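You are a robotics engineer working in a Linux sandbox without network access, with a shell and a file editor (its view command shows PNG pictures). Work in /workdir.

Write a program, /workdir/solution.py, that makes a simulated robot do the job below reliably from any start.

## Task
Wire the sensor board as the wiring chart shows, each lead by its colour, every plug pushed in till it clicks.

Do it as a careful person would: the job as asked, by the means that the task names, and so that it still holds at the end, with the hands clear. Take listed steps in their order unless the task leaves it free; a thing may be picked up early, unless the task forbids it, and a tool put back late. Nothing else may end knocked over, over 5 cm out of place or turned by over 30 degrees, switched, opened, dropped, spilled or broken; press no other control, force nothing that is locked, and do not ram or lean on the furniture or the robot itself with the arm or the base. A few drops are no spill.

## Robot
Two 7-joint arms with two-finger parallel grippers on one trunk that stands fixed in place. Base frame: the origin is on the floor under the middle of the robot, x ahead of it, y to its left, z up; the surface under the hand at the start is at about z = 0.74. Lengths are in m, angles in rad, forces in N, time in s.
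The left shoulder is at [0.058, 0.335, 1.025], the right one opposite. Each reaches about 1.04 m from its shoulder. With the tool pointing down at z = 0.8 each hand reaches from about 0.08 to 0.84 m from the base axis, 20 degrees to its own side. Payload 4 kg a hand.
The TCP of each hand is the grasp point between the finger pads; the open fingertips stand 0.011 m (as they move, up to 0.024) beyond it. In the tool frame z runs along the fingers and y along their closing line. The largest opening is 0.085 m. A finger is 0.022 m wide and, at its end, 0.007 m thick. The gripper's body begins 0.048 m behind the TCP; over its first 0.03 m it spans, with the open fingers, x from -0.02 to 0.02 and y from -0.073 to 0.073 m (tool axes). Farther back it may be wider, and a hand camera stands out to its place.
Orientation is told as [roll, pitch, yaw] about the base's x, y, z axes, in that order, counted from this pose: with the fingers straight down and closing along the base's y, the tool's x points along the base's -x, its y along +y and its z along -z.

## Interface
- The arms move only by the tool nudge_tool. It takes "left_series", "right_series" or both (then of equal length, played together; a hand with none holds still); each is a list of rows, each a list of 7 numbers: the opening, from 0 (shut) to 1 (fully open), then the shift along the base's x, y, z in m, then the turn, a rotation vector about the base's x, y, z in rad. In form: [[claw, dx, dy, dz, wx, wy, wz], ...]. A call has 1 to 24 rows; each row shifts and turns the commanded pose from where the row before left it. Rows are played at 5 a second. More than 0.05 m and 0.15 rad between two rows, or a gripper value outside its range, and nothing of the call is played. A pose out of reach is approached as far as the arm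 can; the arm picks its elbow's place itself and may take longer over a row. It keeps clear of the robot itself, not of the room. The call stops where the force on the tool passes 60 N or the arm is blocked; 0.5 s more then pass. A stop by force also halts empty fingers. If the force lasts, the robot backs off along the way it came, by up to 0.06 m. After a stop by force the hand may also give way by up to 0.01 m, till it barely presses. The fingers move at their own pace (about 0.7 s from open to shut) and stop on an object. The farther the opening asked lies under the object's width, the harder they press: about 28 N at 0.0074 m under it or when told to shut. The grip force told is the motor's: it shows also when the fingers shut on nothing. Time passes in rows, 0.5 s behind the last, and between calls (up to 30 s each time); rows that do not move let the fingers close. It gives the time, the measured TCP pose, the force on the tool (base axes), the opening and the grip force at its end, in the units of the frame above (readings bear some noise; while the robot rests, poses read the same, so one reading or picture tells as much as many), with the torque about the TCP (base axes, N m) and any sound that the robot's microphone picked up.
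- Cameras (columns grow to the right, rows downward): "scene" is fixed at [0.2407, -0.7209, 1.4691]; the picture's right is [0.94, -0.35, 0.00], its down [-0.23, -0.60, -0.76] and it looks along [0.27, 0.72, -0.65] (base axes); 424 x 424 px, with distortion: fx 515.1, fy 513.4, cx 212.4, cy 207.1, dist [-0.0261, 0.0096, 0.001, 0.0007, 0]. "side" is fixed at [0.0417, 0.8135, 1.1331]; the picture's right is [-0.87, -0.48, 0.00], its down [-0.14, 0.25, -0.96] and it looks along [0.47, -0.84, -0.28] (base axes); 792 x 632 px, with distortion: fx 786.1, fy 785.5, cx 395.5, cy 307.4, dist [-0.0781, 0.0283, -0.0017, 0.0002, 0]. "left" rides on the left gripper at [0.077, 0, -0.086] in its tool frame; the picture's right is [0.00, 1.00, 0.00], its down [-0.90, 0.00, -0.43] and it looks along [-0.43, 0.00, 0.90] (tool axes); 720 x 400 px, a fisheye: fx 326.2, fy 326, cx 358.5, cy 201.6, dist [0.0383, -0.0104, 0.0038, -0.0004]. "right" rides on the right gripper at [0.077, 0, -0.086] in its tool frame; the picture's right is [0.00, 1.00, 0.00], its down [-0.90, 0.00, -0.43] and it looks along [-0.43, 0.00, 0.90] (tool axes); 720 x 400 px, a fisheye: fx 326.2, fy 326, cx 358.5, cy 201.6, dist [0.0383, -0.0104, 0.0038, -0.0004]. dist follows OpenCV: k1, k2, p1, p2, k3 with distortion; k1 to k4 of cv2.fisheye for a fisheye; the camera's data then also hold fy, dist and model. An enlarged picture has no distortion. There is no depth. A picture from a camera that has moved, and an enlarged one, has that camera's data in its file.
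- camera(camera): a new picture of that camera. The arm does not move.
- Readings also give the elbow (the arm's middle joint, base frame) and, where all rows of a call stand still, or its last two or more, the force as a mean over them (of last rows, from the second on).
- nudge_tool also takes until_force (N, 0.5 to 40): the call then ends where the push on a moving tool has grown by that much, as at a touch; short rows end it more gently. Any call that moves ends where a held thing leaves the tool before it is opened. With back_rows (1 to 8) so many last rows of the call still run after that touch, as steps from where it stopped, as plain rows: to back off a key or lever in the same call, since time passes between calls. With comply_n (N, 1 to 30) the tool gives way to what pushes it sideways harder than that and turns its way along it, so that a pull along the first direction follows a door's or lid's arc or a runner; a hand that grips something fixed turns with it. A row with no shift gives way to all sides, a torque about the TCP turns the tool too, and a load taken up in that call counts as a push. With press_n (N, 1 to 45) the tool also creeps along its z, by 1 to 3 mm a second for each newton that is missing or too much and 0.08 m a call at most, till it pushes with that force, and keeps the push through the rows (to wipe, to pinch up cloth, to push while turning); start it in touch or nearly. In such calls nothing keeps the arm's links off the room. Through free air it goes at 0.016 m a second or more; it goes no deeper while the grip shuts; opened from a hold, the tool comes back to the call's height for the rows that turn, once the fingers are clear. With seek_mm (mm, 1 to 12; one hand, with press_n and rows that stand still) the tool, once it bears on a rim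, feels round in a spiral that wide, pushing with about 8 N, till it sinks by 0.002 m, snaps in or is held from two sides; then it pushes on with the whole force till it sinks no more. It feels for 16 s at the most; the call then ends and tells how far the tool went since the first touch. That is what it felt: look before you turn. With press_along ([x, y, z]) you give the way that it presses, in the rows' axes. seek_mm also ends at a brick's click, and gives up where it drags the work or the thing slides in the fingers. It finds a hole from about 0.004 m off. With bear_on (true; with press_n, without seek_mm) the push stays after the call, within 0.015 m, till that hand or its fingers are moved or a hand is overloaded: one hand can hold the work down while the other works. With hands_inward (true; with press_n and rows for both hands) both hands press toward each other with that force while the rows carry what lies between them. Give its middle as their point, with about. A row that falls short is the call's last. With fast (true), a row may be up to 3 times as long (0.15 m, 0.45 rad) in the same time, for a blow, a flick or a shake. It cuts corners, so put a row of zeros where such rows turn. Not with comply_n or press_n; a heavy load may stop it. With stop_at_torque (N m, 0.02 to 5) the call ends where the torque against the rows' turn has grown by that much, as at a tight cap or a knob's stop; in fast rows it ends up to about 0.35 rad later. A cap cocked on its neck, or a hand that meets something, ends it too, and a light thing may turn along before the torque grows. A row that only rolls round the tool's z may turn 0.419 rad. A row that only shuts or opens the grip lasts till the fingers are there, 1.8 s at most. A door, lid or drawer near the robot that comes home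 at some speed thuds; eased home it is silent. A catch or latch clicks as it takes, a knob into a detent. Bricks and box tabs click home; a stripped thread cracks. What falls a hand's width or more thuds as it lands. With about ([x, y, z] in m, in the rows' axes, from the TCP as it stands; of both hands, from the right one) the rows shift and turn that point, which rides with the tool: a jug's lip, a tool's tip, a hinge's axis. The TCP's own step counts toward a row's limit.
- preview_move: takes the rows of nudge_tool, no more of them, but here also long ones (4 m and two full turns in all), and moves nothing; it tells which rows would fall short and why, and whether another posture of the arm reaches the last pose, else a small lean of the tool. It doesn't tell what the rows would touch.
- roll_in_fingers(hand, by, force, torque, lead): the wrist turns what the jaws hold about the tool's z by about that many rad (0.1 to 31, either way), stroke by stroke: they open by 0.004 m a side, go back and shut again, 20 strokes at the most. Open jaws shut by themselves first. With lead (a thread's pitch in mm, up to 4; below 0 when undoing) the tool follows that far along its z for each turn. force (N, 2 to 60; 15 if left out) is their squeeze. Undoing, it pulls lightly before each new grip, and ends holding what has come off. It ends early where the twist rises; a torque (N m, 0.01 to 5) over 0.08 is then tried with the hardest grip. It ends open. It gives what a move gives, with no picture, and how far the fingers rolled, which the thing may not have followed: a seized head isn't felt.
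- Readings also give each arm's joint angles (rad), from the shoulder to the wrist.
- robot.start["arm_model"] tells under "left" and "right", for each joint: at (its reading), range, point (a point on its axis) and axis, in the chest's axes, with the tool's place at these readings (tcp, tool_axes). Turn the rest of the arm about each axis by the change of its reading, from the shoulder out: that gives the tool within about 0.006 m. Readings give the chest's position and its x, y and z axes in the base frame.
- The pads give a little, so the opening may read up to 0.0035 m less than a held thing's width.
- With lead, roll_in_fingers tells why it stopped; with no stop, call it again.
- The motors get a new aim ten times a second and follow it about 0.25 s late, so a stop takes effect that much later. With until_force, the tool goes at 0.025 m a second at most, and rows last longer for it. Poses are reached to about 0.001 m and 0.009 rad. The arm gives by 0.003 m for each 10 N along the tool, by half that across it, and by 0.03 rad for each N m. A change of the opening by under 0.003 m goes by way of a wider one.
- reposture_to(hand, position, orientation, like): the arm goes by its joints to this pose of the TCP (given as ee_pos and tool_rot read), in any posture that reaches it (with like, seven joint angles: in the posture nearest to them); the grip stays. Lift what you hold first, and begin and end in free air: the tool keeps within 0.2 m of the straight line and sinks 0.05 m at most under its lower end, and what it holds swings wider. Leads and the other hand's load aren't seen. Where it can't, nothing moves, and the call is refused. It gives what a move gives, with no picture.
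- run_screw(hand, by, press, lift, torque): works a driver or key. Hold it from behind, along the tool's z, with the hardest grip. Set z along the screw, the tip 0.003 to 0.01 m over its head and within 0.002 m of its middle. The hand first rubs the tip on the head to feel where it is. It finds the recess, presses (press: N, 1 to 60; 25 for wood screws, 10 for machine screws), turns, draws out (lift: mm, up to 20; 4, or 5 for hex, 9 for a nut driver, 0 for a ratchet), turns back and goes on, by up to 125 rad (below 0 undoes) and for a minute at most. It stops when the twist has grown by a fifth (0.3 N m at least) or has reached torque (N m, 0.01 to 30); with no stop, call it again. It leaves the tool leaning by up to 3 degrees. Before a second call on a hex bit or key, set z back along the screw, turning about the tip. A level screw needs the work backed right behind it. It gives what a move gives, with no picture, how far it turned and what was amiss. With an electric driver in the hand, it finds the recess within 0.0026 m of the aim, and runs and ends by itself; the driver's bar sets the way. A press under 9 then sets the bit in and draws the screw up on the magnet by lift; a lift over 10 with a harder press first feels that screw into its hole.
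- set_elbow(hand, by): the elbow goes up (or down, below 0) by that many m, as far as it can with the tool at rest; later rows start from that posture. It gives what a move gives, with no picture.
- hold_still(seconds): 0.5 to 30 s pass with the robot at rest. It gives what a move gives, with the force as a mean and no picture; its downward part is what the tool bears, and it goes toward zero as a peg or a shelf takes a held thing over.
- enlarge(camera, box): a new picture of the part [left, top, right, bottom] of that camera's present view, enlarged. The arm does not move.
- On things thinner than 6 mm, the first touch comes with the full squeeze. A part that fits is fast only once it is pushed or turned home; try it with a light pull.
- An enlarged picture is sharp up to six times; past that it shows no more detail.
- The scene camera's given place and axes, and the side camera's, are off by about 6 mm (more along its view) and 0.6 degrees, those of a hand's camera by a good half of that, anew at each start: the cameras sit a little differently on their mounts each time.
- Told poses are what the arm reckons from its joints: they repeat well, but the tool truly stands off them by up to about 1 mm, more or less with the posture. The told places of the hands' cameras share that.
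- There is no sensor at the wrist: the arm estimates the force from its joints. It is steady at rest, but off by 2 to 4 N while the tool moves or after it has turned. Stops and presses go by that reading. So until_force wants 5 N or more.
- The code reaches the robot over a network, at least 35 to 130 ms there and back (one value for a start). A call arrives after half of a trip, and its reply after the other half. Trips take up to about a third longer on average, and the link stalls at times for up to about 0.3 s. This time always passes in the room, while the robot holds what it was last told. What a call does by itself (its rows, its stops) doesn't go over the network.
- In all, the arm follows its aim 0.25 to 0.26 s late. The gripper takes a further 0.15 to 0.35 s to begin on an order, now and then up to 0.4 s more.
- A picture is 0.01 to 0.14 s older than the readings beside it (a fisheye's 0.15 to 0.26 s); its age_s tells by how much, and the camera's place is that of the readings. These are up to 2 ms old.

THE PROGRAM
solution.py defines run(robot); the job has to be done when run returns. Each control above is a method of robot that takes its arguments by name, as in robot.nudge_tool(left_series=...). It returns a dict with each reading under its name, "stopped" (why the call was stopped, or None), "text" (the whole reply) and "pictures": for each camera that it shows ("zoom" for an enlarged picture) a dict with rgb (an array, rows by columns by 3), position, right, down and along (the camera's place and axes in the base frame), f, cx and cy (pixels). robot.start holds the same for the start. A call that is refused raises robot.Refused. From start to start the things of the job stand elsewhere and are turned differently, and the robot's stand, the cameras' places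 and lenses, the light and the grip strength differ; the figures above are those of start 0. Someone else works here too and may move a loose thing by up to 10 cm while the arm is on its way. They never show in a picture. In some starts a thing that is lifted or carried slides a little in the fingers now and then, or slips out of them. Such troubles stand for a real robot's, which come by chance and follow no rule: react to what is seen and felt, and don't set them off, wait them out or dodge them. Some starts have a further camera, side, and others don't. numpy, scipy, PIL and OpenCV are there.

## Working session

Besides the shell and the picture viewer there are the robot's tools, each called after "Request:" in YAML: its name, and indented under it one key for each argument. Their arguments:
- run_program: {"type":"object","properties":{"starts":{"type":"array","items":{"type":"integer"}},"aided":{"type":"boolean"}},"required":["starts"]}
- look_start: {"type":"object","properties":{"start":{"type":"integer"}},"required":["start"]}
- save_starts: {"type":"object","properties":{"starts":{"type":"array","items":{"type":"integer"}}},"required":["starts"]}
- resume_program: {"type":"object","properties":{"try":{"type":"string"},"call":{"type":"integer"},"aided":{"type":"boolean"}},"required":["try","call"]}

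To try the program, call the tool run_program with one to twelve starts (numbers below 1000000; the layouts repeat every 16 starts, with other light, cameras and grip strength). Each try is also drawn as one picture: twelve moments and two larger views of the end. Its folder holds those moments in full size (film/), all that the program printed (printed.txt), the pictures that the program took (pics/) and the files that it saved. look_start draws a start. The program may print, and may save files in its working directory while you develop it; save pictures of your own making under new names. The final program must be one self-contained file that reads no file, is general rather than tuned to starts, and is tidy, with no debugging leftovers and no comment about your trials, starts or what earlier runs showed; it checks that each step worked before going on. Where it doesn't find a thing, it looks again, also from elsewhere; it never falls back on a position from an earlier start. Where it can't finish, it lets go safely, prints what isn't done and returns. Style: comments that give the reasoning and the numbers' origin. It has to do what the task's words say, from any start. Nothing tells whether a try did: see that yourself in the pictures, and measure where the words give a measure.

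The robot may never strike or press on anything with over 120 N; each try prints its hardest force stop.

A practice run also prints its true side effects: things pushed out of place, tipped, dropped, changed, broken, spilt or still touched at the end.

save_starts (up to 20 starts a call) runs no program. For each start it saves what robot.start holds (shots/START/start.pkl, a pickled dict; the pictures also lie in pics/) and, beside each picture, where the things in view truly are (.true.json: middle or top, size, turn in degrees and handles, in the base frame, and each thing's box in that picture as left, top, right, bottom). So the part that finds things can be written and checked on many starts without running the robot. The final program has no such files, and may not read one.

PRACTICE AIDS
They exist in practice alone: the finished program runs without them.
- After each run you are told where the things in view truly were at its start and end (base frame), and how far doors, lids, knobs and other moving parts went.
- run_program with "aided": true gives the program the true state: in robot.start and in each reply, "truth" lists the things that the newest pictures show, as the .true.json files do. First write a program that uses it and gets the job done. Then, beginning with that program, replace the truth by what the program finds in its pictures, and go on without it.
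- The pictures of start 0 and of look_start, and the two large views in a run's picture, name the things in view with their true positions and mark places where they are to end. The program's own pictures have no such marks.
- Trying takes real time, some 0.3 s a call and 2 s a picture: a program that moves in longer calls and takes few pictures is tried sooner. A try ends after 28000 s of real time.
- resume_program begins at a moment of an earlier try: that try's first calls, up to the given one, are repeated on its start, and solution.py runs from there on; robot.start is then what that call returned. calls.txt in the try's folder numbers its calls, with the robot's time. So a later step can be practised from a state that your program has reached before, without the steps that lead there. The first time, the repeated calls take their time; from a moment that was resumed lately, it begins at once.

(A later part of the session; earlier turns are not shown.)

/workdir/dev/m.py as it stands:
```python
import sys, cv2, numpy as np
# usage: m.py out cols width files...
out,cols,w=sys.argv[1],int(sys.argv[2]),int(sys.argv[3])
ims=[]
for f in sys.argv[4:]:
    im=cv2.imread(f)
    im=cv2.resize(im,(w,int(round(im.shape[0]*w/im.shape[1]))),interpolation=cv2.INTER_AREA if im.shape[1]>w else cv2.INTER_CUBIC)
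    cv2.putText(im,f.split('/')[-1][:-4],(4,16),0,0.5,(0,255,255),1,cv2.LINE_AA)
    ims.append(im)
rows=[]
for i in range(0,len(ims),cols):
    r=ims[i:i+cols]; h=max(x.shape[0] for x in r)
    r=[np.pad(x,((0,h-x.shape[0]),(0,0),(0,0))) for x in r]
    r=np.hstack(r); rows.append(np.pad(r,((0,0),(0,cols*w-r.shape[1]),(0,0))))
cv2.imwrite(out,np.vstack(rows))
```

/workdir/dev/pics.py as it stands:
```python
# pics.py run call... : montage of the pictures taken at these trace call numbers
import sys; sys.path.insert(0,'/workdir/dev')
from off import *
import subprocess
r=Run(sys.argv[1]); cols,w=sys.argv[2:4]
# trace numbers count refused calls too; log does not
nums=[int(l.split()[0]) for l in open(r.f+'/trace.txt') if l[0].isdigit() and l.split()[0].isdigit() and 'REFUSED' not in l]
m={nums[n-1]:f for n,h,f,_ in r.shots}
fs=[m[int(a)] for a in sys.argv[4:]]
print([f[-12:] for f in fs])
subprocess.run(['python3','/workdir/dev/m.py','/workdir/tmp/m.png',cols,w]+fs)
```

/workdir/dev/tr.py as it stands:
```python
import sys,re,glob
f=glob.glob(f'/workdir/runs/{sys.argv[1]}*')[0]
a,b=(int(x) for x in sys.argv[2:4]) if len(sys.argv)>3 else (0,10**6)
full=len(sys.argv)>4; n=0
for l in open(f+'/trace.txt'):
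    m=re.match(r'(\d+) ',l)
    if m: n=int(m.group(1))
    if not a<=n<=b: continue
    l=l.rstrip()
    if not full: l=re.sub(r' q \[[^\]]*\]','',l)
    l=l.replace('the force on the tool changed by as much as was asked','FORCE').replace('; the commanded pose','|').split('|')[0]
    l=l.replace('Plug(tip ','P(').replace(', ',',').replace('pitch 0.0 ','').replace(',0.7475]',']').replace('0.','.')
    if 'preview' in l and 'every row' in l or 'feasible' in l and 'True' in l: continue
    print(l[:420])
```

Request:
run_program:
  starts: [0,1,3,14]

```text
start 0: the program ran to its end; ended at 614 s after 297 calls; force stops 0; side effects: none; picture: runs/013_start0/film.png
truly, at the start (base frame, m): yellow lead middle [0.434, 0.34, 0.743]; yellow plug middle [0.363, 0.18, 0.748], turned -178.0 degrees; yellow plug middle [0.412, 0.175, 0.748], turned -160.0 degrees; purple lead middle [0.323, -0.176, 0.743]; purple plug middle [0.269, -0.014, 0.747], turned -169.0 degrees; purple plug middle [0.31, -0.005, 0.747], turned -169.0 degrees; blue lead middle [0.386, 0.241, 0.745]; blue plug middle [0.414, 0.064, 0.747], turned 12.0 degrees; blue plug middle [0.447, 0.095, 0.747], turned 4.0 degrees; green lead middle [0.305, 0.252, 0.743]; green plug middle [0.275, 0.084, 0.747], turned 177.0 degrees; green plug middle [0.317, 0.082, 0.747], turned 177.0 degrees; orange lead middle [0.464, -0.233, 0.743]; orange plug middle [0.382, -0.083, 0.747], turned -159.0 degrees; orange plug middle [0.421, -0.067, 0.747], turned -159.0 degrees; wiring chart middle [0.805, -0.035, 0.903], turned -92.0 degrees
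truly, at the end (base frame, m): yellow lead middle [0.478, 0.161, 0.777]; yellow plug middle [0.543, 0.374, 0.79], turned -89.0 degrees; yellow plug middle [0.543, 0.017, 0.79], turned 92.0 degrees; purple lead middle [0.439, 0.078, 0.764]; purple plug middle [0.543, -0.051, 0.79], turned 80.0 degrees; purple plug middle [0.543, 0.22, 0.79], turned 82.0 degrees; blue lead middle [0.456, -0.003, 0.767]; blue plug middle [0.543, -0.189, 0.79], turned 94.0 degrees; blue plug middle [0.543, 0.085, 0.79], turned 97.0 degrees; green lead middle [0.467, -0.078, 0.777]; green plug middle [0.543, -0.083, 0.79], turned 88.0 degrees; green plug middle [0.544, -0.285, 0.79], turned -90.0 degrees; orange lead middle [0.447, -0.214, 0.761]; orange plug middle [0.543, -0.017, 0.79], turned -95.0 degrees; orange plug middle [0.544, -0.38, 0.79], turned 86.0 degrees
4d 4p 1p 1d 6~72 6p [125 lead 6 lies otherwise than it seemed, or has no room for ] [136 lead 6 lies otherwise than it seemed, or has no room for ] [157 right hand was :  in row 4 (right hand): held thing left ] 6d [186 fingers met something on their way down.] 3~217 [212 lead 5 lies otherwise than it seemed, or has no room for ] 5p 5d 3p 3d All leads are plugged in.
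real s 797

start 1: the program ran to its end; ended at 549 s after 283 calls; force stops 0; side effects: none; picture: runs/013_start1/film.png
truly, at the start (base frame, m): yellow lead middle [0.577, 0.103, 0.743]; yellow plug middle [0.507, -0.053, 0.747], turned 163.0 degrees; yellow plug middle [0.547, -0.065, 0.747], turned 162.0 degrees; purple lead middle [0.558, -0.441, 0.745]; purple plug middle [0.456, -0.3, 0.748], turned -144.0 degrees; purple plug middle [0.496, -0.286, 0.748], turned 2.0 degrees; blue lead middle [0.701, 0.127, 0.781]; blue plug middle [0.607, 0.008, 0.747], turned -30.0 degrees; blue plug middle [0.643, -0.013, 0.747], turned -31.0 degrees; green lead middle [0.38, 0.162, 0.741]; green plug middle [0.416, -0.006, 0.747], turned -160.0 degrees; green plug middle [0.455, 0.008, 0.747], turned -160.0 degrees; orange lead middle [0.559, -0.355, 0.744]; orange plug middle [0.615, -0.192, 0.747], turned -29.0 degrees; orange plug middle [0.653, -0.216, 0.747], turned -17.0 degrees
truly, at the end (base frame, m): yellow lead middle [0.613, 0.095, 0.77]; yellow plug middle [0.693, -0.083, 0.79], turned -98.0 degrees; yellow plug middle [0.693, 0.275, 0.79], turned -90.0 degrees; purple lead middle [0.595, -0.089, 0.774]; purple plug middle [0.693, -0.151, 0.79], turned 87.0 degrees; purple plug middle [0.693, 0.119, 0.79], turned -97.0 degrees; blue lead middle [0.595, -0.075, 0.764]; blue plug middle [0.693, -0.29, 0.789], turned 92.0 degrees; blue plug middle [0.693, -0.015, 0.789], turned 104.0 degrees; green lead middle [0.533, -0.283, 0.762]; green plug middle [0.693, -0.385, 0.79], turned -94.0 degrees; green plug middle [0.693, -0.185, 0.79], turned -93.0 degrees; orange lead middle [0.585, -0.252, 0.76]; orange plug middle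 [0.693, -0.117, 0.79], turned 19.0 degrees; orange plug middle [0.693, -0.48, 0.79], turned -88.0 degrees
4d 4p 6d 6p 1p 1d [133 fingers met something on their way down.] [135 left hand fell short of its goal.] [146 fingers met something on their way down.] [158 fingers met something on their way down.] 3~128 3p 3~121 3d 5~117 5p 5d All leads are plugged in.
real s 653

start 3: the program ran to its end; ended at 1229 s after 606 calls; force stops 0; side effects: none; picture: runs/013_start3/film.png
truly, at the start (base frame, m): yellow lead middle [0.376, 0.188, 0.747]; yellow plug middle [0.409, 0.023, 0.747], turned -159.0 degrees; yellow plug middle [0.449, 0.038, 0.747], turned -159.0 degrees; purple lead middle [0.371, -0.318, 0.744]; purple plug middle [0.353, -0.147, 0.747], turned 0.0 degrees; purple plug middle [0.394, -0.151, 0.747], turned -179.0 degrees; blue lead middle [0.432, 0.287, 0.745]; blue plug middle [0.517, 0.14, 0.747], turned -138.0 degrees; blue plug middle [0.556, 0.167, 0.747], turned -146.0 degrees; green lead middle [0.42, 0.327, 0.743]; green plug middle [0.316, 0.192, 0.747], turned 151.0 degrees; green plug middle [0.351, 0.171, 0.747], turned 153.0 degrees; orange lead middle [0.467, -0.225, 0.744]; orange plug middle [0.532, -0.071, 0.747], turned 159.0 degrees; orange plug middle [0.571, -0.087, 0.747], turned 150.0 degrees; wiring chart middle [0.795, -0.019, 0.903], turned -90.0 degrees
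truly, at the end (base frame, m): yellow lead middle [0.519, 0.138, 0.81]; yellow plug middle [0.593, 0.016, 0.79], turned 144.0 degrees; yellow plug middle [0.593, 0.374, 0.79], turned -87.0 degrees; purple lead middle [0.489, 0.046, 0.781]; purple plug middle [0.593, 0.22, 0.79], turned 80.0 degrees; purple plug middle [0.593, -0.051, 0.789], turned 76.0 degrees; blue lead middle [0.444, -0.057, 0.764]; blue plug middle [0.593, -0.19, 0.789], turned -119.0 degrees; blue plug middle [0.593, 0.085, 0.79], turned -89.0 degrees; green lead middle [0.512, -0.136, 0.825]; green plug middle [0.592, -0.285, 0.791], turned -93.0 degrees; green plug middle [0.591, -0.085, 0.79], turned 89.0 degrees; orange lead middle [0.458, -0.197, 0.756]; orange plug middle [0.593, -0.017, 0.79], turned 88.0 degrees; orange plug middle [0.594, -0.38, 0.79], turned 89.0 degrees
4d 4p 1p 1d lead 1: has come out of port 1.
1~129 1p 3p [148 lead 3 lies otherwise than it seemed, or has no room for ] [157 lead 3 lies otherwise than it seemed, or has no room for ] 3~87 3d [203 fingers met something on their way down.] [215 fingers met something on their way down.] [225 lead 6 lies otherwise than it seemed, or has no room for ] 5d 5p [271 fingers met something on their way down.] [281 lead 6 lies otherwise than it seemed, or has no room for ] 6~140 [306 lead 6 lies otherwise than it seemed, or has no room for ] 6p [333 lead 6 lies otherwise than it seemed, or has no room for ] [344 lead 6 lies otherwise than it seemed, or has no room for ] [354 lead 6 lies otherwise than it seemed, or has no room for ] [363 lead 6 lies otherwise than it seemed, or has no room for ] [375 fingers met something on their way down.] [377 left hand fell short of its goal.] 6~240 [403 lead 6 lies otherwise than it seemed,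 or has no room for ] [412 lead 6 lies otherwise than it seemed, or has no room for ] [422 lead 6 lies otherwise than it seemed, or has no room for ] [431 lead 6 lies otherwise than it seemed, or has no room for ] [440 lead 6 lies otherwise than it seemed, or has no room for ] [450 lead 6 lies otherwise than it seemed, or has no room for ] [460 lead 6 lies otherwise than it seemed, or has no room for ] [469 lead 6 lies otherwise than it seemed, or has no room for ] [479 lead 6 lies otherwise than it seemed, or has no room for ] [489 lead 6 lies otherwise than it seemed, or has no room for ] [498 lead 6 lies otherwise than it seemed, or has no room for ] [507 lead 6 lies otherwise than it seemed, or has no room for ] 6~40 [532 lead 6 lies otherwise than it seemed, or has no room for ] [541 lead 6 lies otherwise than it seemed, or has no room for ] [550 lead 6 lies otherwise than it seemed, or has no room for ] [559 lead 6 lies otherwise than it seemed, or has no room for ] [568 lead 6 lies otherwise than it seemed, or has no room for ] 6~71 6d All leads are plugged in.
real s 1395

start 14: the program ran to its end; ended at 1223 s after 599 calls; force stops 0; side effects: none; picture: runs/013_start14/film.png
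truly, at the start (base frame, m): yellow lead middle [0.39, 0.115, 0.744]; yellow plug middle [0.39, -0.055, 0.747], turned 8.0 degrees; yellow plug middle [0.432, -0.051, 0.748], turned 8.0 degrees; purple lead middle [0.299, -0.303, 0.742]; purple plug middle [0.374, -0.15, 0.747], turned -34.0 degrees; purple plug middle [0.409, -0.173, 0.747], turned -34.0 degrees; blue lead middle [0.557, 0.211, 0.743]; blue plug middle [0.538, 0.05, 0.747], turned -15.0 degrees; blue plug middle [0.579, 0.039, 0.747], turned -14.0 degrees; green lead middle [0.352, 0.239, 0.743]; green plug middle [0.319, 0.072, 0.747], turned 176.0 degrees; green plug middle [0.361, 0.069, 0.748], turned -166.0 degrees; orange lead middle [0.576, -0.381, 0.743]; orange plug middle [0.541, -0.214, 0.747], turned -175.0 degrees; orange plug middle [0.583, -0.211, 0.747], turned -176.0 degrees
truly, at the end (base frame, m): yellow lead middle [0.468, 0.2, 0.756]; yellow plug middle [0.593, 0.325, 0.789], turned 92.0 degrees; yellow plug middle [0.515, 0.026, 0.748], turned -4.0 degrees; purple lead middle [0.471, -0.018, 0.763]; purple plug middle [0.593, 0.17, 0.789], turned -84.0 degrees; purple plug middle [0.593, -0.101, 0.79], turned 95.0 degrees; blue lead middle [0.443, -0.074, 0.763]; blue plug middle [0.592, -0.239, 0.79], turned 88.0 degrees; blue plug middle [0.593, 0.036, 0.79], turned 90.0 degrees; green lead middle [0.478, -0.168, 0.775]; green plug middle [0.593, -0.334, 0.789], turned -114.0 degrees; green plug middle [0.593, -0.135, 0.789], turned 91.0 degrees; orange lead middle [0.456, -0.244, 0.764]; orange plug middle [0.593, -0.067, 0.79], turned 57.0 degrees; orange plug middle [0.593, -0.429, 0.789], turned 77.0 degrees
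[28 fingers shut to 0.0 mm on lead 4.] 4p 4~88 4d [93 fingers shut to 0.0 mm on lead 1.] 1d 1~71 1p 3p [171 lead 3 lies otherwise than it seemed, or has no room for ] [180 lead 3 lies otherwise than it seemed, or has no room for ] 3~17 [205 lead 3 lies otherwise than it seemed, or has no room for ] [214 lead 3 lies otherwise than it seemed, or has no room for ] [224 lead 3 lies otherwise than it seemed, or has no room for ] [233 lead 3 lies otherwise than it seemed, or has no room for ] 3~180 [258 lead 3 lies otherwise than it seemed, or has no room for ] 6d 6~139 6~283 [318 lead 6 lies otherwise than it seemed, or has no room for ] 6~172 [343 lead 6 lies otherwise than it seemed, or has no room for ] [352 lead 6 lies otherwise than it seemed, or has no room for ] [361 lead 6 lies otherwise than it seemed, or has no room for ] [370 lead 3 lies otherwise than it seemed, or has no room for ] 6~79 3d [412 lead 6 lies otherwise than it seemed, or has no room for ] 5d 5~81 5p [471 lead 6 lies otherwise than it seemed, or has no room for ] [480 lead 6 lies otherwise than it seemed, or has no room for ] [489 lead 6 lies otherwise than it seemed, or has no room for ] [499 lead 6 lies otherwise than it seemed, or has no room for ] [508 lead 6 lies otherwise than it seemed, or has no room for ] 6~176 [534 lead 6 lies otherwise than it seemed, or has no room for ] [543 lead 6 lies otherwise than it seemed, or has no room for ] [552 lead 6 lies otherwise than it seemed, or has no room for ] [561 lead 6 lies otherwise than it seemed, or has no room for ] 6~96 6p All leads are plugged in.
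real s 1377
```

View /workdir/runs/013_start14/film.png

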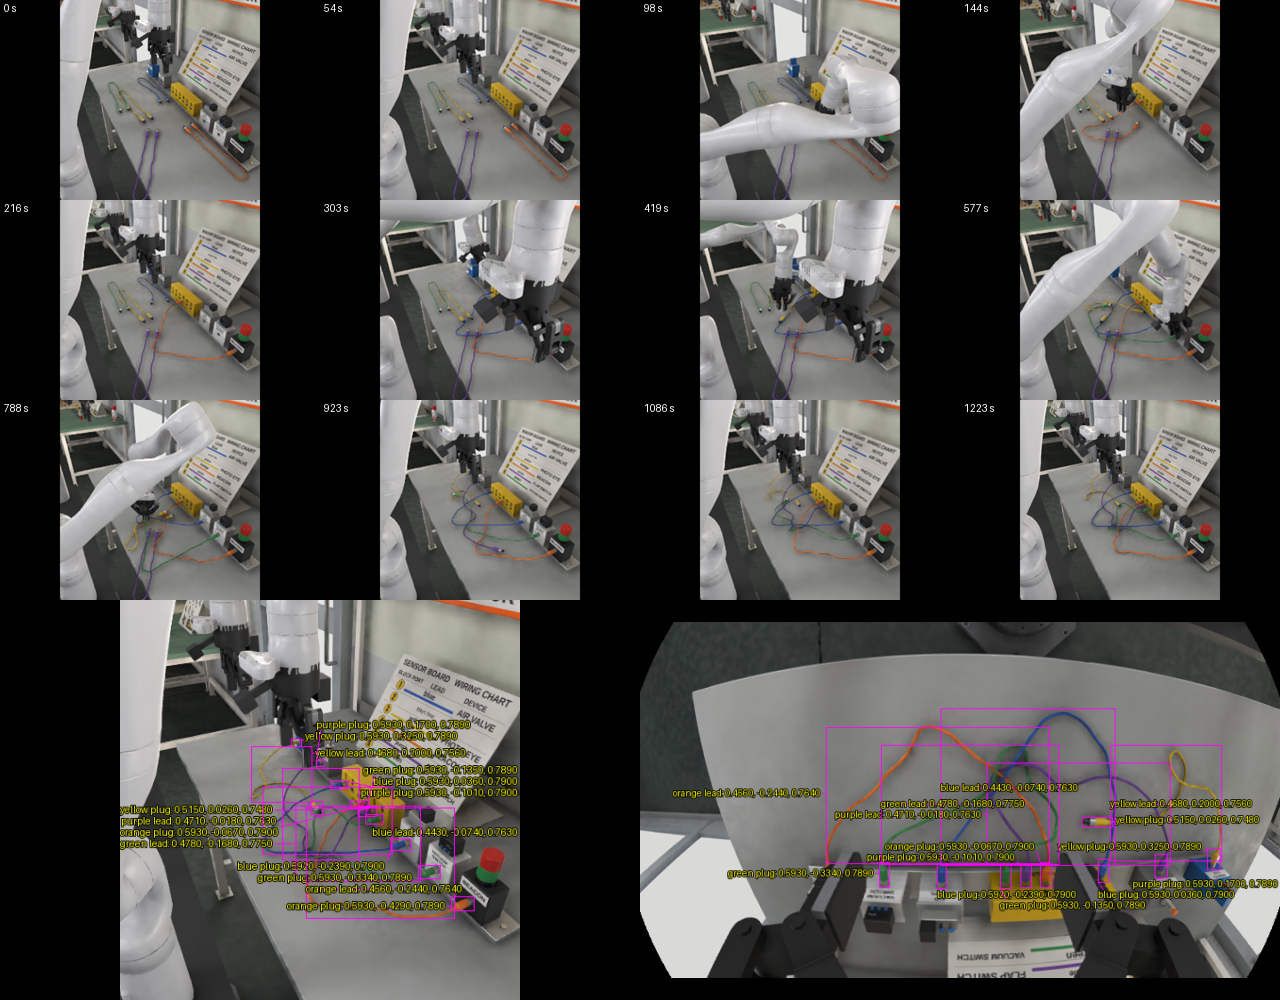

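```bash
cd /workdir; python3 dev/tr.py 013_start14 20 260 | grep -v "^[0-9]* \(nudge\|previe\|camer\)" | cut -c1-260 | head -120
```

```text
23 enlarge r
   > fit_lying_plug  = P([.5804,-.1825] yaw 95 sc 1.00)
   > clutter [.0,.0,.0]
## squeeze [right,lead 4,H([.533,-.221] yaw 95 s .034)]
PRINT Setback: the fingers shut to .0 mm on lead 4.
## recover []
   > table 1: 71/107/-102 28/98/-102 
## plug_in [right,lead 4,P([.4916,-.1957] yaw 108 sc .98),port 4]
38 enlarge r
   > fit_lying_plug  = P([.4901,-.1957] yaw 111 sc 1.00)
   > clutter [.0,.0,.0]
## squeeze [right,lead 4,H([.502,-.227] yaw 111 s .034)]
43 enlarge r
   > fit_held_plug  = P([.548,-.0647,.8041] yaw 0 pitch -.6 sc 1.00)
   > sockets [(-.1,-1.0,.94)]
PRINT lead 4: clicked into port 4.
   > table 1: 29/97/-108 68/109/-102 
## check_seated []
## shift [lead 4,P([.6117,-.1634] yaw 42 sc .93)]
55 enlarge r
   > clutter [.0,.0,.0,.0,.0,.0]
## squeeze [right,lead 4,H([.547,-.223] yaw 36 s .088)]
## lay_down [right,lead 4,H([.547,-.223] yaw 36 s .088),[.6117,-.1634]]
PRINT lead 4: shifted by a hold 88 mm from its tip.
   > table 1: 71/107/-102 29/96/-108 
## check_seated []
## plug_in [right,lead 4,P([.5377,-.1507] yaw 30 sc .94),the device for port 4]
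71 enlarge r
   > fit_lying_plug  = P([.5365,-.1508] yaw 31 sc 1.00)
   > clutter [.0,.0,.0]
## squeeze [right,lead 4,H([.507,-.169] yaw 31 s .034)]
76 enlarge r
   > fit_held_plug  = P([.5492,-.4275,.8042] yaw -0 pitch -2.0 sc .95)
   > sockets []
PRINT lead 4: clicked into the device for port 4.
   > table 1: 71/108/-102 29/97/-108 
## check_seated []
## plug_in [left,lead 1,P([.5699,.0169] yaw -108 sc .99),port 1]
88 enlarge l
   > fit_lying_plug  = P([.571,.0115] yaw -105 sc 1.00)
   > clutter [.0,.28,.0]
## squeeze [left,lead 1,H([.531,.057] yaw -105 s .034)]
PRINT Setback: the fingers shut to .0 mm on lead 1.
## recover []
   > table 1: 111/116/-120 28/100/-102 
## check_seated []
## plug_in [left,lead 1,P([.4817,.0391] yaw -120 sc .95),the device for port 1]
103 enlarge l
   > fit_lying_plug  = P([.4796,.0363] yaw -123 sc 1.00)
   > clutter [.0,.0,.0]
## squeeze [left,lead 1,H([.498,.065] yaw -123 s .034)]
109 enlarge l
   > fit_held_plug  = P([.5494,-.2383,.8051] yaw -1 pitch -.2 sc .82)
   > sockets [(-.5,-.3,.88)]
PRINT lead 1: clicked into the device for port 1.
   > table 1: 30/50/-18 
## check_seated []
## shift [lead 1,P([.6108,-.0092] yaw -18 sc .93)]
121 enlarge l
   > clutter [.0,.0,.0,.0,.0,1.0]
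## squeeze [left,lead 1,H([.546,.007] yaw -10 s .071)]
## lay_down [left,lead 1,H([.546,.007] yaw -10 s .071),[.6108,-.0092]]
PRINT lead 1: shifted by a hold 71 mm from its tip.
   > table 1: 127/134/24 
## check_seated []
## plug_in [left,lead 1,P([.5125,.0991] yaw 24 sc .92),port 1]
137 enlarge l
   > fit_lying_plug  = P([.5107,.0982] yaw 28 sc 1.00)
   > clutter [.0,.0,.0]
## squeeze [left,lead 1,H([.481,.082] yaw 28 s .034)]
142 enlarge l
   > fit_held_plug  = P([.5492,.0358,.8033] yaw 0 pitch -4.0 sc .95)
   > sockets [(-.1,-.4,.94)]
PRINT lead 1: clicked into port 1.
   > table 1: 159/-0/-126 206/-33/18 
## check_seated []
## plug_in [right,lead 3,P([.3929,-.0804] yaw -84 sc 1.00),port 3]
154 enlarge r
   > fit_lying_plug  = P([.3941,-.0811] yaw -82 sc 1.00)
   > clutter [.0,.0,.0]
## squeeze [right,lead 3,H([.39,-.047] yaw -82 s .034)]
159 enlarge r
   > fit_held_plug  = P([.5498,-.0314,.8037] yaw -0 pitch -1.6 sc 1.00)
   > sockets [(-.1,-1.0,.94)]
PRINT lead 3: clicked into port 3.
   > table 3: 164/-26/-114 44/40/-12 
## check_seated []
## plug_in [left,lead 3,P([.4316,-.1049] yaw -114 sc 1.00),the device for port 3]
171 enlarge l
   > fit_lying_plug  = P([.4303,-.1086] yaw -112 sc 1.00)
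   > clutter [4.8,1.87,9.88]
PRINT Setback: lead 3 lies otherwise than it seemed,or has no room for the fingers.
## recover []
   > table 3: 165/-25/-114 44/39/-18 
## check_seated []
## plug_in [left,lead 3,P([.4312,-.1043] yaw -114 sc 1.00),the device for port 3]
180 enlarge l
   > fit_lying_plug  = P([.4307,-.1084] yaw -112 sc 1.00)
   > clutter [5.22,2.16,1.44]
PRINT Setback: lead 3 lies otherwise than it seemed,or has no room for the fingers.
## recover []
   > table 1: 38/-189/12 
## check_seated []
## shift [lead 3,P([.431,-.1054] yaw -114 sc 1.00)]
189 enlarge l
   > fit_lying_plug  = P([.4309,-.1085] yaw -112 sc 1.00)
   > clutter [.0]
## squeeze [left,lead 3,H([.437,-.093] yaw -112 s .017)]
## lay_down [left,lead 3,H([.437,-.093] yaw -112 s .017),[.431,-.1054]]
PRINT lead 3: shifted by a hold 17 mm from its tip.
   > table 3: 216/0/-144 48/37/-18 
## check_seated []
## plug_in [left,lead 3,P([.3667,-.0681] yaw -144 sc 1.00),the device for port 3]
205 enlarge l
   > fit_lying_plug  = P([.3629,-.0726] yaw -144 sc 1.00)
   > clutter [14.56,14.13,15.04]
PRINT Setback: lead 3 lies otherwise than it seemed,or has no room for the fingers.
## recover []
   > table 3: 216/-0/-144 47/38/-18 
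## check_seated []
```

```bash
cd /workdir && sed -i "s/.replace('; the commanded pose','|').split('|')\[0\]/.split('; the commanded pose')[0]/" dev/tr.py && grep -n "heard" runs/013_start*/trace.txt | grep -v "heard: snap" | sed 's/ q \[[^]]*\]//' | cut -c1-250; python3 dev/tr.py 013_start14 155 700 | grep  "table\|PRINT.*\(click\|shift\)" | cut -c1-200 | uniq | head -70
```

```text
runs/013_start14/trace.txt:389:247 nudge l t514 [0.4985, 0.1409, 0.7822] [-0.0, 0.0, -0.96] F [-0.7, -0.2, 1.5] op 0.0029 heard: pop
runs/013_start3/trace.txt:128:82 nudge r t175 [0.5116, -0.191, 0.8235] [-0.0, -0.18, 0.0] F [-2.5, -0.6, 1.6] op 0.0148 heard: pop
PRINT lead 3: clicked into port 3.
   > table 3: 164/-26/-114 44/40/-12 | 4: 7/-405/-12 53/-37/18 | 5: 203/-127/54 236/-104/54 | 6: 291/129/-96 240/117/-114
   > table 3: 165/-25/-114 44/39/-18 | 4: 7/-405/-12 54/-37/18 | 5: 237/-104/54 203/-128/54 | 6: 291/128/-96 237/122/-114
   > table 1: 38/-189/12 | 3: 165/-27/-114 13/2/-132 | 4: 7/-405/-12 51/-37/18 | 5: 237/-105/54 203/-128/54 | 6: 291/128/-96 240/117/-114
PRINT lead 3: shifted by a hold 17 mm from its tip.
   > table 3: 216/0/-144 48/37/-18 | 4: 7/-405/-12 50/-36/12 | 5: 235/-101/54 202/-126/54 | 6: 291/129/-96 240/116/-114
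   > table 3: 216/-0/-144 47/38/-18 | 4: 7/-405/-12 51/-36/12 | 5: 234/-100/54 202/-126/54 | 6: 291/129/-96 240/117/-114
   > table 1: 37/-198/-18 | 3: 216/-0/-144 48/37/-18 | 4: 7/-406/-12 52/-37/12 | 5: 235/-101/54 202/-127/54 | 6: 291/129/-96 240/117/-114
   > table 3: 216/0/-144 54/37/-24 | 4: 52/-37/12 9/-406/-12 | 5: 235/-100/54 203/-126/54 | 6: 291/129/-96 241/117/-114
   > table 3: 216/1/-144 45/37/-18 | 4: 7/-405/-12 49/-36/12 | 5: 235/-100/54 202/-125/54 | 6: 291/129/-96 240/118/-114
PRINT lead 3: shifted by a hold 180 mm from its tip.
   > table 1: 190/-138/144 42/-198/-18 | 3: 214/-2/-144 46/-18/-42 | 4: 7/-405/-12 50/-36/12 | 5: 234/-100/54 202/-125/54 | 6: 291/131/-102 218/137/-120
   > table 3: 213/1/-144 43/-18/-36 | 4: 7/-405/-12 51/-36/18 | 5: 234/-100/54 202/-126/54 | 6: 291/131/-102 219/136/-120
PRINT lead 6: clicked into the device for port 6.
   > table 1: 255/-105/-54 | 3: 211/-5/-144 43/-15/-42 | 4: 7/-406/-12 51/-36/18 | 5: 234/-102/54 202/-128/54 | 6: 154/87/-12
PRINT lead 6: shifted by a hold 139 mm from its tip.
   > table 1: 173/-153/150 151/12/30 | 3: 14/-61/-78 68/-5/-24 | 4: 7/-405/-12 55/-37/18 | 5: 202/-128/54 237/-102/60 | 6: 135/-19/72
PRINT lead 6: shifted by a hold 283 mm from its tip.
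   > table 1: 253/-105/-30 | 3: 24/-71/-42 178/-136/72 | 4: 53/-37/12 7/-405/-12 | 5: 203/-127/54 356/-285/-114 | 6: 163/-60/78
   > table 1: 253/-105/-30 | 3: 24/-71/-42 182/-76/-102 | 4: 52/-38/12 7/-405/-12 | 5: 201/-127/54 359/-290/-114 | 6: 162/-59/78
PRINT lead 6: shifted by a hold 172 mm from its tip.
   > table 1: 240/-138/-48 140/-37/24 | 3: 75/-10/36 104/-41/18 | 4: 49/-37/12 7/-405/-12 | 5: 204/-125/60 239/-101/60 | 6: 133/-177/66
   > table 1: 241/-137/-48 7/-195/-162 | 3: 77/-11/36 143/-57/-162 | 4: 52/-37/12 7/-404/-6 | 5: 207/-123/60 240/-101/54 | 6: 133/-179/66
   > table 1: 139/-36/24 | 3: 76/-12/36 105/-41/18 | 4: 7/-404/-6 50/-37/12 | 5: 206/-125/54 240/-101/60 | 6: 133/-178/60
   > table 1: 239/-140/-48 41/-190/18 | 3: 136/-51/54 103/-41/12 | 4: 49/-38/12 7/-404/-6 | 5: 205/-127/60 240/-102/60 | 6: 133/-179/60
   > table 1: 40/-190/18 240/-139/-48 | 3: 105/-41/18 80/-10/42 | 4: 51/-37/12 13/-405/-12 | 5: 205/-126/60 240/-100/60 | 6: 133/-179/60
PRINT lead 6: shifted by a hold 79 mm from its tip.
   > table 1: 212/-115/-42 | 3: 110/-2/6 351/-130/-120 | 4: 7/-405/-12 31/-0/30 | 5: 204/-129/54 233/-108/54 | 6: 192/5/66
PRINT lead 3: clicked into the device for port 3.
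   > table 1: 208/-108/-42 244/-80/-12 | 3: 105/74/-72 18/403/24 | 4: 7/-404/-12 51/-37/18 | 5: 203/-127/54 233/-107/54 | 6: 219/167/78
   > table 1: 207/-109/-42 35/-193/-24 | 3: 103/73/-72 20/401/24 | 4: 7/-405/-12 51/-39/18 | 5: 203/-127/54 234/-107/54 | 6: 218/164/78
PRINT lead 5: clicked into the device for port 5.
   > table 1: 32/-189/-36 | 3: 96/82/-96 152/210/-108 | 4: 7/-406/-12 54/-40/24 | 5: 179/-167/-24 162/38/-90 | 6: 167/206/120 155/-173/138
PRINT lead 5: shifted by a hold 81 mm from its tip.
   > table 1: 34/-189/-36 | 3: 95/82/-96 24/402/18 | 4: 8/-406/-12 50/-40/18 | 5: 172/-242/-48 | 6: 165/207/120
PRINT lead 5: clicked into port 5.
   > table 1: 34/-188/-42 191/-82/-42 | 3: 95/83/-96 20/403/18 | 4: 7/-404/-12 52/-36/6 | 6: 166/207/120
   > table 1: 30/-189/-36 | 3: 95/82/-96 24/403/24 | 4: 7/-403/-12 52/-36/6 | 6: 166/207/120
   > table 1: 30/-189/-36 | 3: 96/82/-96 20/402/18 | 4: 7/-404/-12 54/-36/6 | 6: 165/208/120
   > table 1: 30/-189/-36 | 3: 95/82/-90 22/402/18 | 4: 51/-35/6 9/-405/-18 | 6: 165/208/120
   > table 1: 31/-189/-42 187/-75/-42 | 3: 96/81/-90 18/404/18 | 4: 54/-35/6 7/-404/-6 | 6: 165/208/120
   > table 1: 47/-171/-24 190/-81/-42 | 3: 95/83/-96 20/403/18 | 4: 52/-36/6 7/-404/-12 | 6: 166/207/120
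PRINT lead 6: shifted by a hold 176 mm from its tip.
   > table 1: 35/-188/-42 130/107/174 | 3: 92/81/-96 16/404/18 | 4: 7/-405/-12 50/-38/12 | 6: 145/130/30
   > table 1: 29/-190/-36 131/106/180 | 3: 93/82/-96 26/402/18 | 4: 7/-405/-12 55/-38/18 | 6: 144/130/30
   > table 1: 30/-190/-36 | 3: 93/81/-96 25/403/18 | 4: 7/-404/-6 52/-38/12 | 6: 145/131/30
   > table 1: 31/-189/-36 137/104/180 | 3: 92/82/-96 20/403/18 | 4: 8/-405/-12 52/-38/12 | 6: 144/131/30
   > table 1: 31/-189/-36 44/-173/-18 | 3: 93/81/-96 20/403/18 | 4: 7/-405/-12 51/-38/12 | 6: 146/131/30
PRINT lead 6: shifted by a hold 96 mm from its tip.
   > table 1: 31/-189/-36 48/-171/-18 | 3: 92/81/-96 20/403/18 | 4: 7/-404/-12 53/-38/12 | 6: 214/175/66
PRINT lead 6: clicked into port 6.
   > table 1: 33/-190/-36 | 3: 93/82/-96 20/404/18 | 4: 9/-404/-12 50/-38/12
```

```bash
cd /workdir && python3 dev/tr.py 013_start14 20 36 | cut -c1-250;  python3 dev/tr.py 013_start14 588 600 | cut -c1-250
```

```text
20 nudge l t60 [.3205,.5609,1.1001] [-.0,-.0,.0] F [1.7,1.8,-.8] op .0853
22 nudge r t64 [.5711,-.2184,.8233] [-.51,.0,1.68] F [-3.5,-4.1,-4.6] op .0223
23 enlarge r
   > fit_lying_plug  = P([.5804,-.1825] yaw 95 sc 1.00)
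   > clutter [.0,.0,.0]
24 nudge r t66 [.5712,-.2176,.7913] [-.5,-.0,1.66] F [-3.4,-3.6,-3.6] op .0203
25 nudge r t68 [.5715,-.2175,.7693] [-.5,-.0,1.66] F [-.3,-.6,-.7] op .0203
26 nudge r t70 [.5713,-.2176,.7692] [-.5,-.0,1.66] F [-.2,-.4,-.9] op .0151
27 nudge r t74 [.5341,-.2238,.7667] [-.0,-.19,1.65] F [-.1,2.0,-.6] op .0151
## squeeze [right,lead 4,H([.533,-.221] yaw 95 s .034)]
28 nudge r t75 [.534,-.2238,.7665] [-.0,-.19,1.65] F [.0,1.5,-.6] op .0
PRINT Setback: the fingers shut to .0 mm on lead 4.
## recover []
29 nudge r t76 [.5341,-.2238,.7665] [-.0,-.19,1.65] F [-.2,1.4,-.1] op .0061
30 nudge r t78 [.5146,-.2333,.8957] [-.0,-.18,1.65] F [.5,.6,-.2] op .0061
31 nudge r t82 [.3668,-.208,1.0629] [.01,.0,-.0] F [3.5,2.0,4.9] op .0847
32 camera r
33 nudge l t86 [.3663,.1101,1.0635] [.0,.0,.0] F [1.2,2.1,.5] op .0853
34 camera l
   > table 1: 71/107/-102 28/98/-102 | 3: 178/4/-84 220/1/-84 | 4: 108/-178/108 30/-167/90 | 5: 203/-127/54 238/-103/54 | 6: 290/129/-96 248/126/-96
## plug_in [right,lead 4,P([.4916,-.1957] yaw 108 sc .98),port 4]
35 nudge l t92 [.3209,.5595,1.0993] [.0,.0,.0] F [1.1,1.2,2.4] op .0853
588 nudge r t1201 [.3933,.1182,.7662] [.0,-.19,1.09] F [.3,.6,.2] op .0223
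## squeeze [right,lead 6,H([.394,.121] yaw 62 s .034)]
589 nudge r t1203 [.3935,.1182,.7666] [.0,-.19,1.09] F [.3,.7,.8] op .0148
590 nudge r t1207 [.5114,-.1335,.8241] [.0,-.19,.0] F [1.9,1.7,1.3] op .0148
591 enlarge r
   > fit_held_plug  = P([.5487,-.1331,.8043] yaw 0 pitch -.9 sc .89)
   > sockets [(-.4,-.4,.93)]
592 nudge r t1210 [.5672,-.1345,.8088] [.0,-.21,.0] F [1.1,2.2,2.2] op .0148
593 nudge r t1212 [.5855,-.1345,.8071] [-.0,-.19,.0] F [.5,1.0,-1.3] op .0148 heard: snap stopped in row 9 (right hand): FORCE
PRINT lead 6: clicked into port 6.
594 nudge r t1214 [.586,-.1346,.8091] [-.0,-.21,.0] F [1.1,-.5,.1] op .0215
595 nudge r t1216 [.5556,-.1344,.938] [-.0,-.21,.0] F [2.2,.1,-.5] op .0215
596 nudge r t1218 [.3667,-.2082,1.0632] [-.0,.0,-.0] F [2.6,.3,.2] op .0853
597 camera r
598 nudge l t1222 [.3665,.1117,1.0637] [-.0,-.0,.0] F [-.5,2.4,1.0] op .0853
599 camera l
   > table 1: 33/-190/-36 | 3: 93/82/-96 20/404/18 | 4: 9/-404/-12 50/-38/12
## check_seated []
PRINT All leads are plugged in.
```

```bash
cd /workdir && python3 dev/tr.py 013_start3 325 580 | grep -v "^[0-9]* \(nudge\|previe\|camer\)\|recover\|check_seat\|PRINT Setb" | sed 's/> table.* 6:/table 6:/' | cut -c1-170 | head -90
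```

```text
   table 6: 196/130/84
## shift [lead 6,P([.4155,.1616] yaw 84 sc .81)]
333 enlarge l
   > clutter []
   table 6: 195/129/84
## shift [lead 6,P([.4163,.1606] yaw 84 sc .84)]
344 enlarge l
   > clutter []
   table 6: 195/130/84
## plug_in [right,lead 6,P([.4165,.1616] yaw 84 sc .80),the device for port 6]
354 enlarge r
   > fit_lying_plug  = P([.419,.1643] yaw 82 sc 1.00)
   > clutter [39.93,35.49,44.15]
   table 6: 195/130/84
## shift [lead 6,P([.4163,.1616] yaw 84 sc .83)]
363 enlarge l
   > clutter []
   table 6: 195/130/84
## shift [lead 6,P([.4157,.1616] yaw 84 sc .80)]
373 enlarge l
   > clutter [.0,.0,.0,.0,.0,.0]
   table 6: 195/133/78
## shift [lead 6,P([.4196,.1639] yaw 78 sc .80)]
386 enlarge l
   > clutter [.0,.0,.0,.0,.0,.0]
## squeeze [left,lead 6,H([.49,.087] yaw -77 s .240)]
## lay_down [left,lead 6,H([.49,.087] yaw -77 s .240),[.4196,.1639]]
PRINT lead 6: shifted by a hold 240 mm from its tip.
   table 6: 163/-55/102
## plug_in [right,lead 6,P([.4383,-.0238] yaw 102 sc .97),the device for port 6]
403 enlarge r
   > fit_lying_plug  = P([.4241,-.0285] yaw 112 sc .97)
   > clutter [21.87,23.47,19.83]
   table 6: 173/-58/114
## shift [lead 6,P([.4221,-.0292] yaw 114 sc .97)]
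412 enlarge r
   > clutter [9.13,13.55,9.76,15.82,21.75,17.47]
   table 6: 173/-58/114 44/-79/42
## plug_in [right,lead 6,P([.4217,-.0289] yaw 114 sc .97),the device for port 6]
422 enlarge r
   > fit_lying_plug  = P([.4231,-.0259,.7483] yaw 111 pitch 7.0 sc .98)
   > clutter [1.0,1.0,22.82]
   table 6: 173/-58/114 147/-110/114
## plug_in [right,lead 6,P([.4221,-.0292] yaw 114 sc .96),the device for port 6]
431 enlarge r
   > fit_lying_plug  = P([.4233,-.0266,.7479] yaw 112 pitch 5.2 sc .99)
   > clutter [1.0,1.0,21.72]
   table 6: 173/-58/114 149/-109/108
## shift [lead 6,P([.4221,-.0292] yaw 114 sc .98)]
440 enlarge l
   > clutter []
   table 6: 177/-59/114 35/-75/30
## shift [lead 6,P([.4179,-.0301] yaw 114 sc .94)]
450 enlarge r
   > clutter [17.42,12.72,2.42,25.96,7.62,4.83]
   table 6: 178/-60/114 36/-73/36
## plug_in [right,lead 6,P([.4167,-.0309] yaw 114 sc .93),the device for port 6]
460 enlarge r
   > fit_lying_plug  = P([.4155,-.0295,.7482] yaw 116 pitch 4.6 sc .98)
   > clutter [1.0,1.0,1.62]
   table 6: 178/-60/114 37/-75/36
## plug_in [right,lead 6,P([.4167,-.0309] yaw 114 sc .93),the device for port 6]
469 enlarge r
   > fit_lying_plug  = P([.4152,-.0294,.7482] yaw 116 pitch 5.1 sc 1.00)
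   > clutter [1.0,1.0,1.15]
   table 6: 179/-60/114 38/-76/36
## shift [lead 6,P([.4165,-.0307] yaw 114 sc .94)]
479 enlarge l
   > clutter [9.8,11.65,12.63,14.34,22.78]
   table 6: 191/-53/114
## plug_in [right,lead 6,P([.4045,-.0238] yaw 114 sc .97),the device for port 6]
489 enlarge r
   > fit_lying_plug  = P([.4031,-.0237,.7498] yaw 117 pitch 5.9 sc 1.00)
   > clutter [1.0,1.0,1.0]
   table 6: 191/-52/114
## plug_in [right,lead 6,P([.4039,-.0231] yaw 114 sc .96),the device for port 6]
498 enlarge r
   > fit_lying_plug  = P([.4031,-.0239,.7499] yaw 117 pitch 5.8 sc 1.00)
   > clutter [1.0,1.0,1.0]
   table 6: 189/-52/114
## plug_in [right,lead 6,P([.4059,-.0232] yaw 114 sc .97),the device for port 6]
507 enlarge r
   > fit_lying_plug  = P([.4032,-.024,.75] yaw 117 pitch 5.9 sc 1.00)
   > clutter [1.0,1.0,1.0]
   table 6: 190/-53/114 146/-113/132
## shift [lead 6,P([.4055,-.0237] yaw 114 sc .96)]
516 enlarge r
   > fit_lying_plug  = P([.4031,-.0239,.75] yaw 117 pitch 6.3 sc 1.00)
   > clutter [.0]
## squeeze [right,lead 6,H([.421,-.059] yaw 117 s .040)]
```

```bash
cd /workdir && grep -n "camer" runs/013_start3/trace.txt | awk -F'[: ]' '$2>325 && $2<500 {printf "%s%s ",$2,$4}'; python3 dev/pics.py 013_start3 4 400 333 354 363 373 386 403 412 422 440 450 479 489
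```

```text
326l 328r 337l 339r 348l 350r 357r 359l 367l 369r 380l 382r 397l 399r 406r 408l 416r 418l 425r 427l 434r 436l 444l 446r 454r 456l 463r 465l 472r 474l 483l 485r 492r 494l ['379_zoom.png', '402_zoom.png', '411_zoom.png', '422_zoom.png', '435_zoom.png', '453_zoom.png', '462_zoom.png', '473_zoom.png', '492_zoom.png', '502_zoom.png', '533_zoom.png', '543_zoom.png']
```

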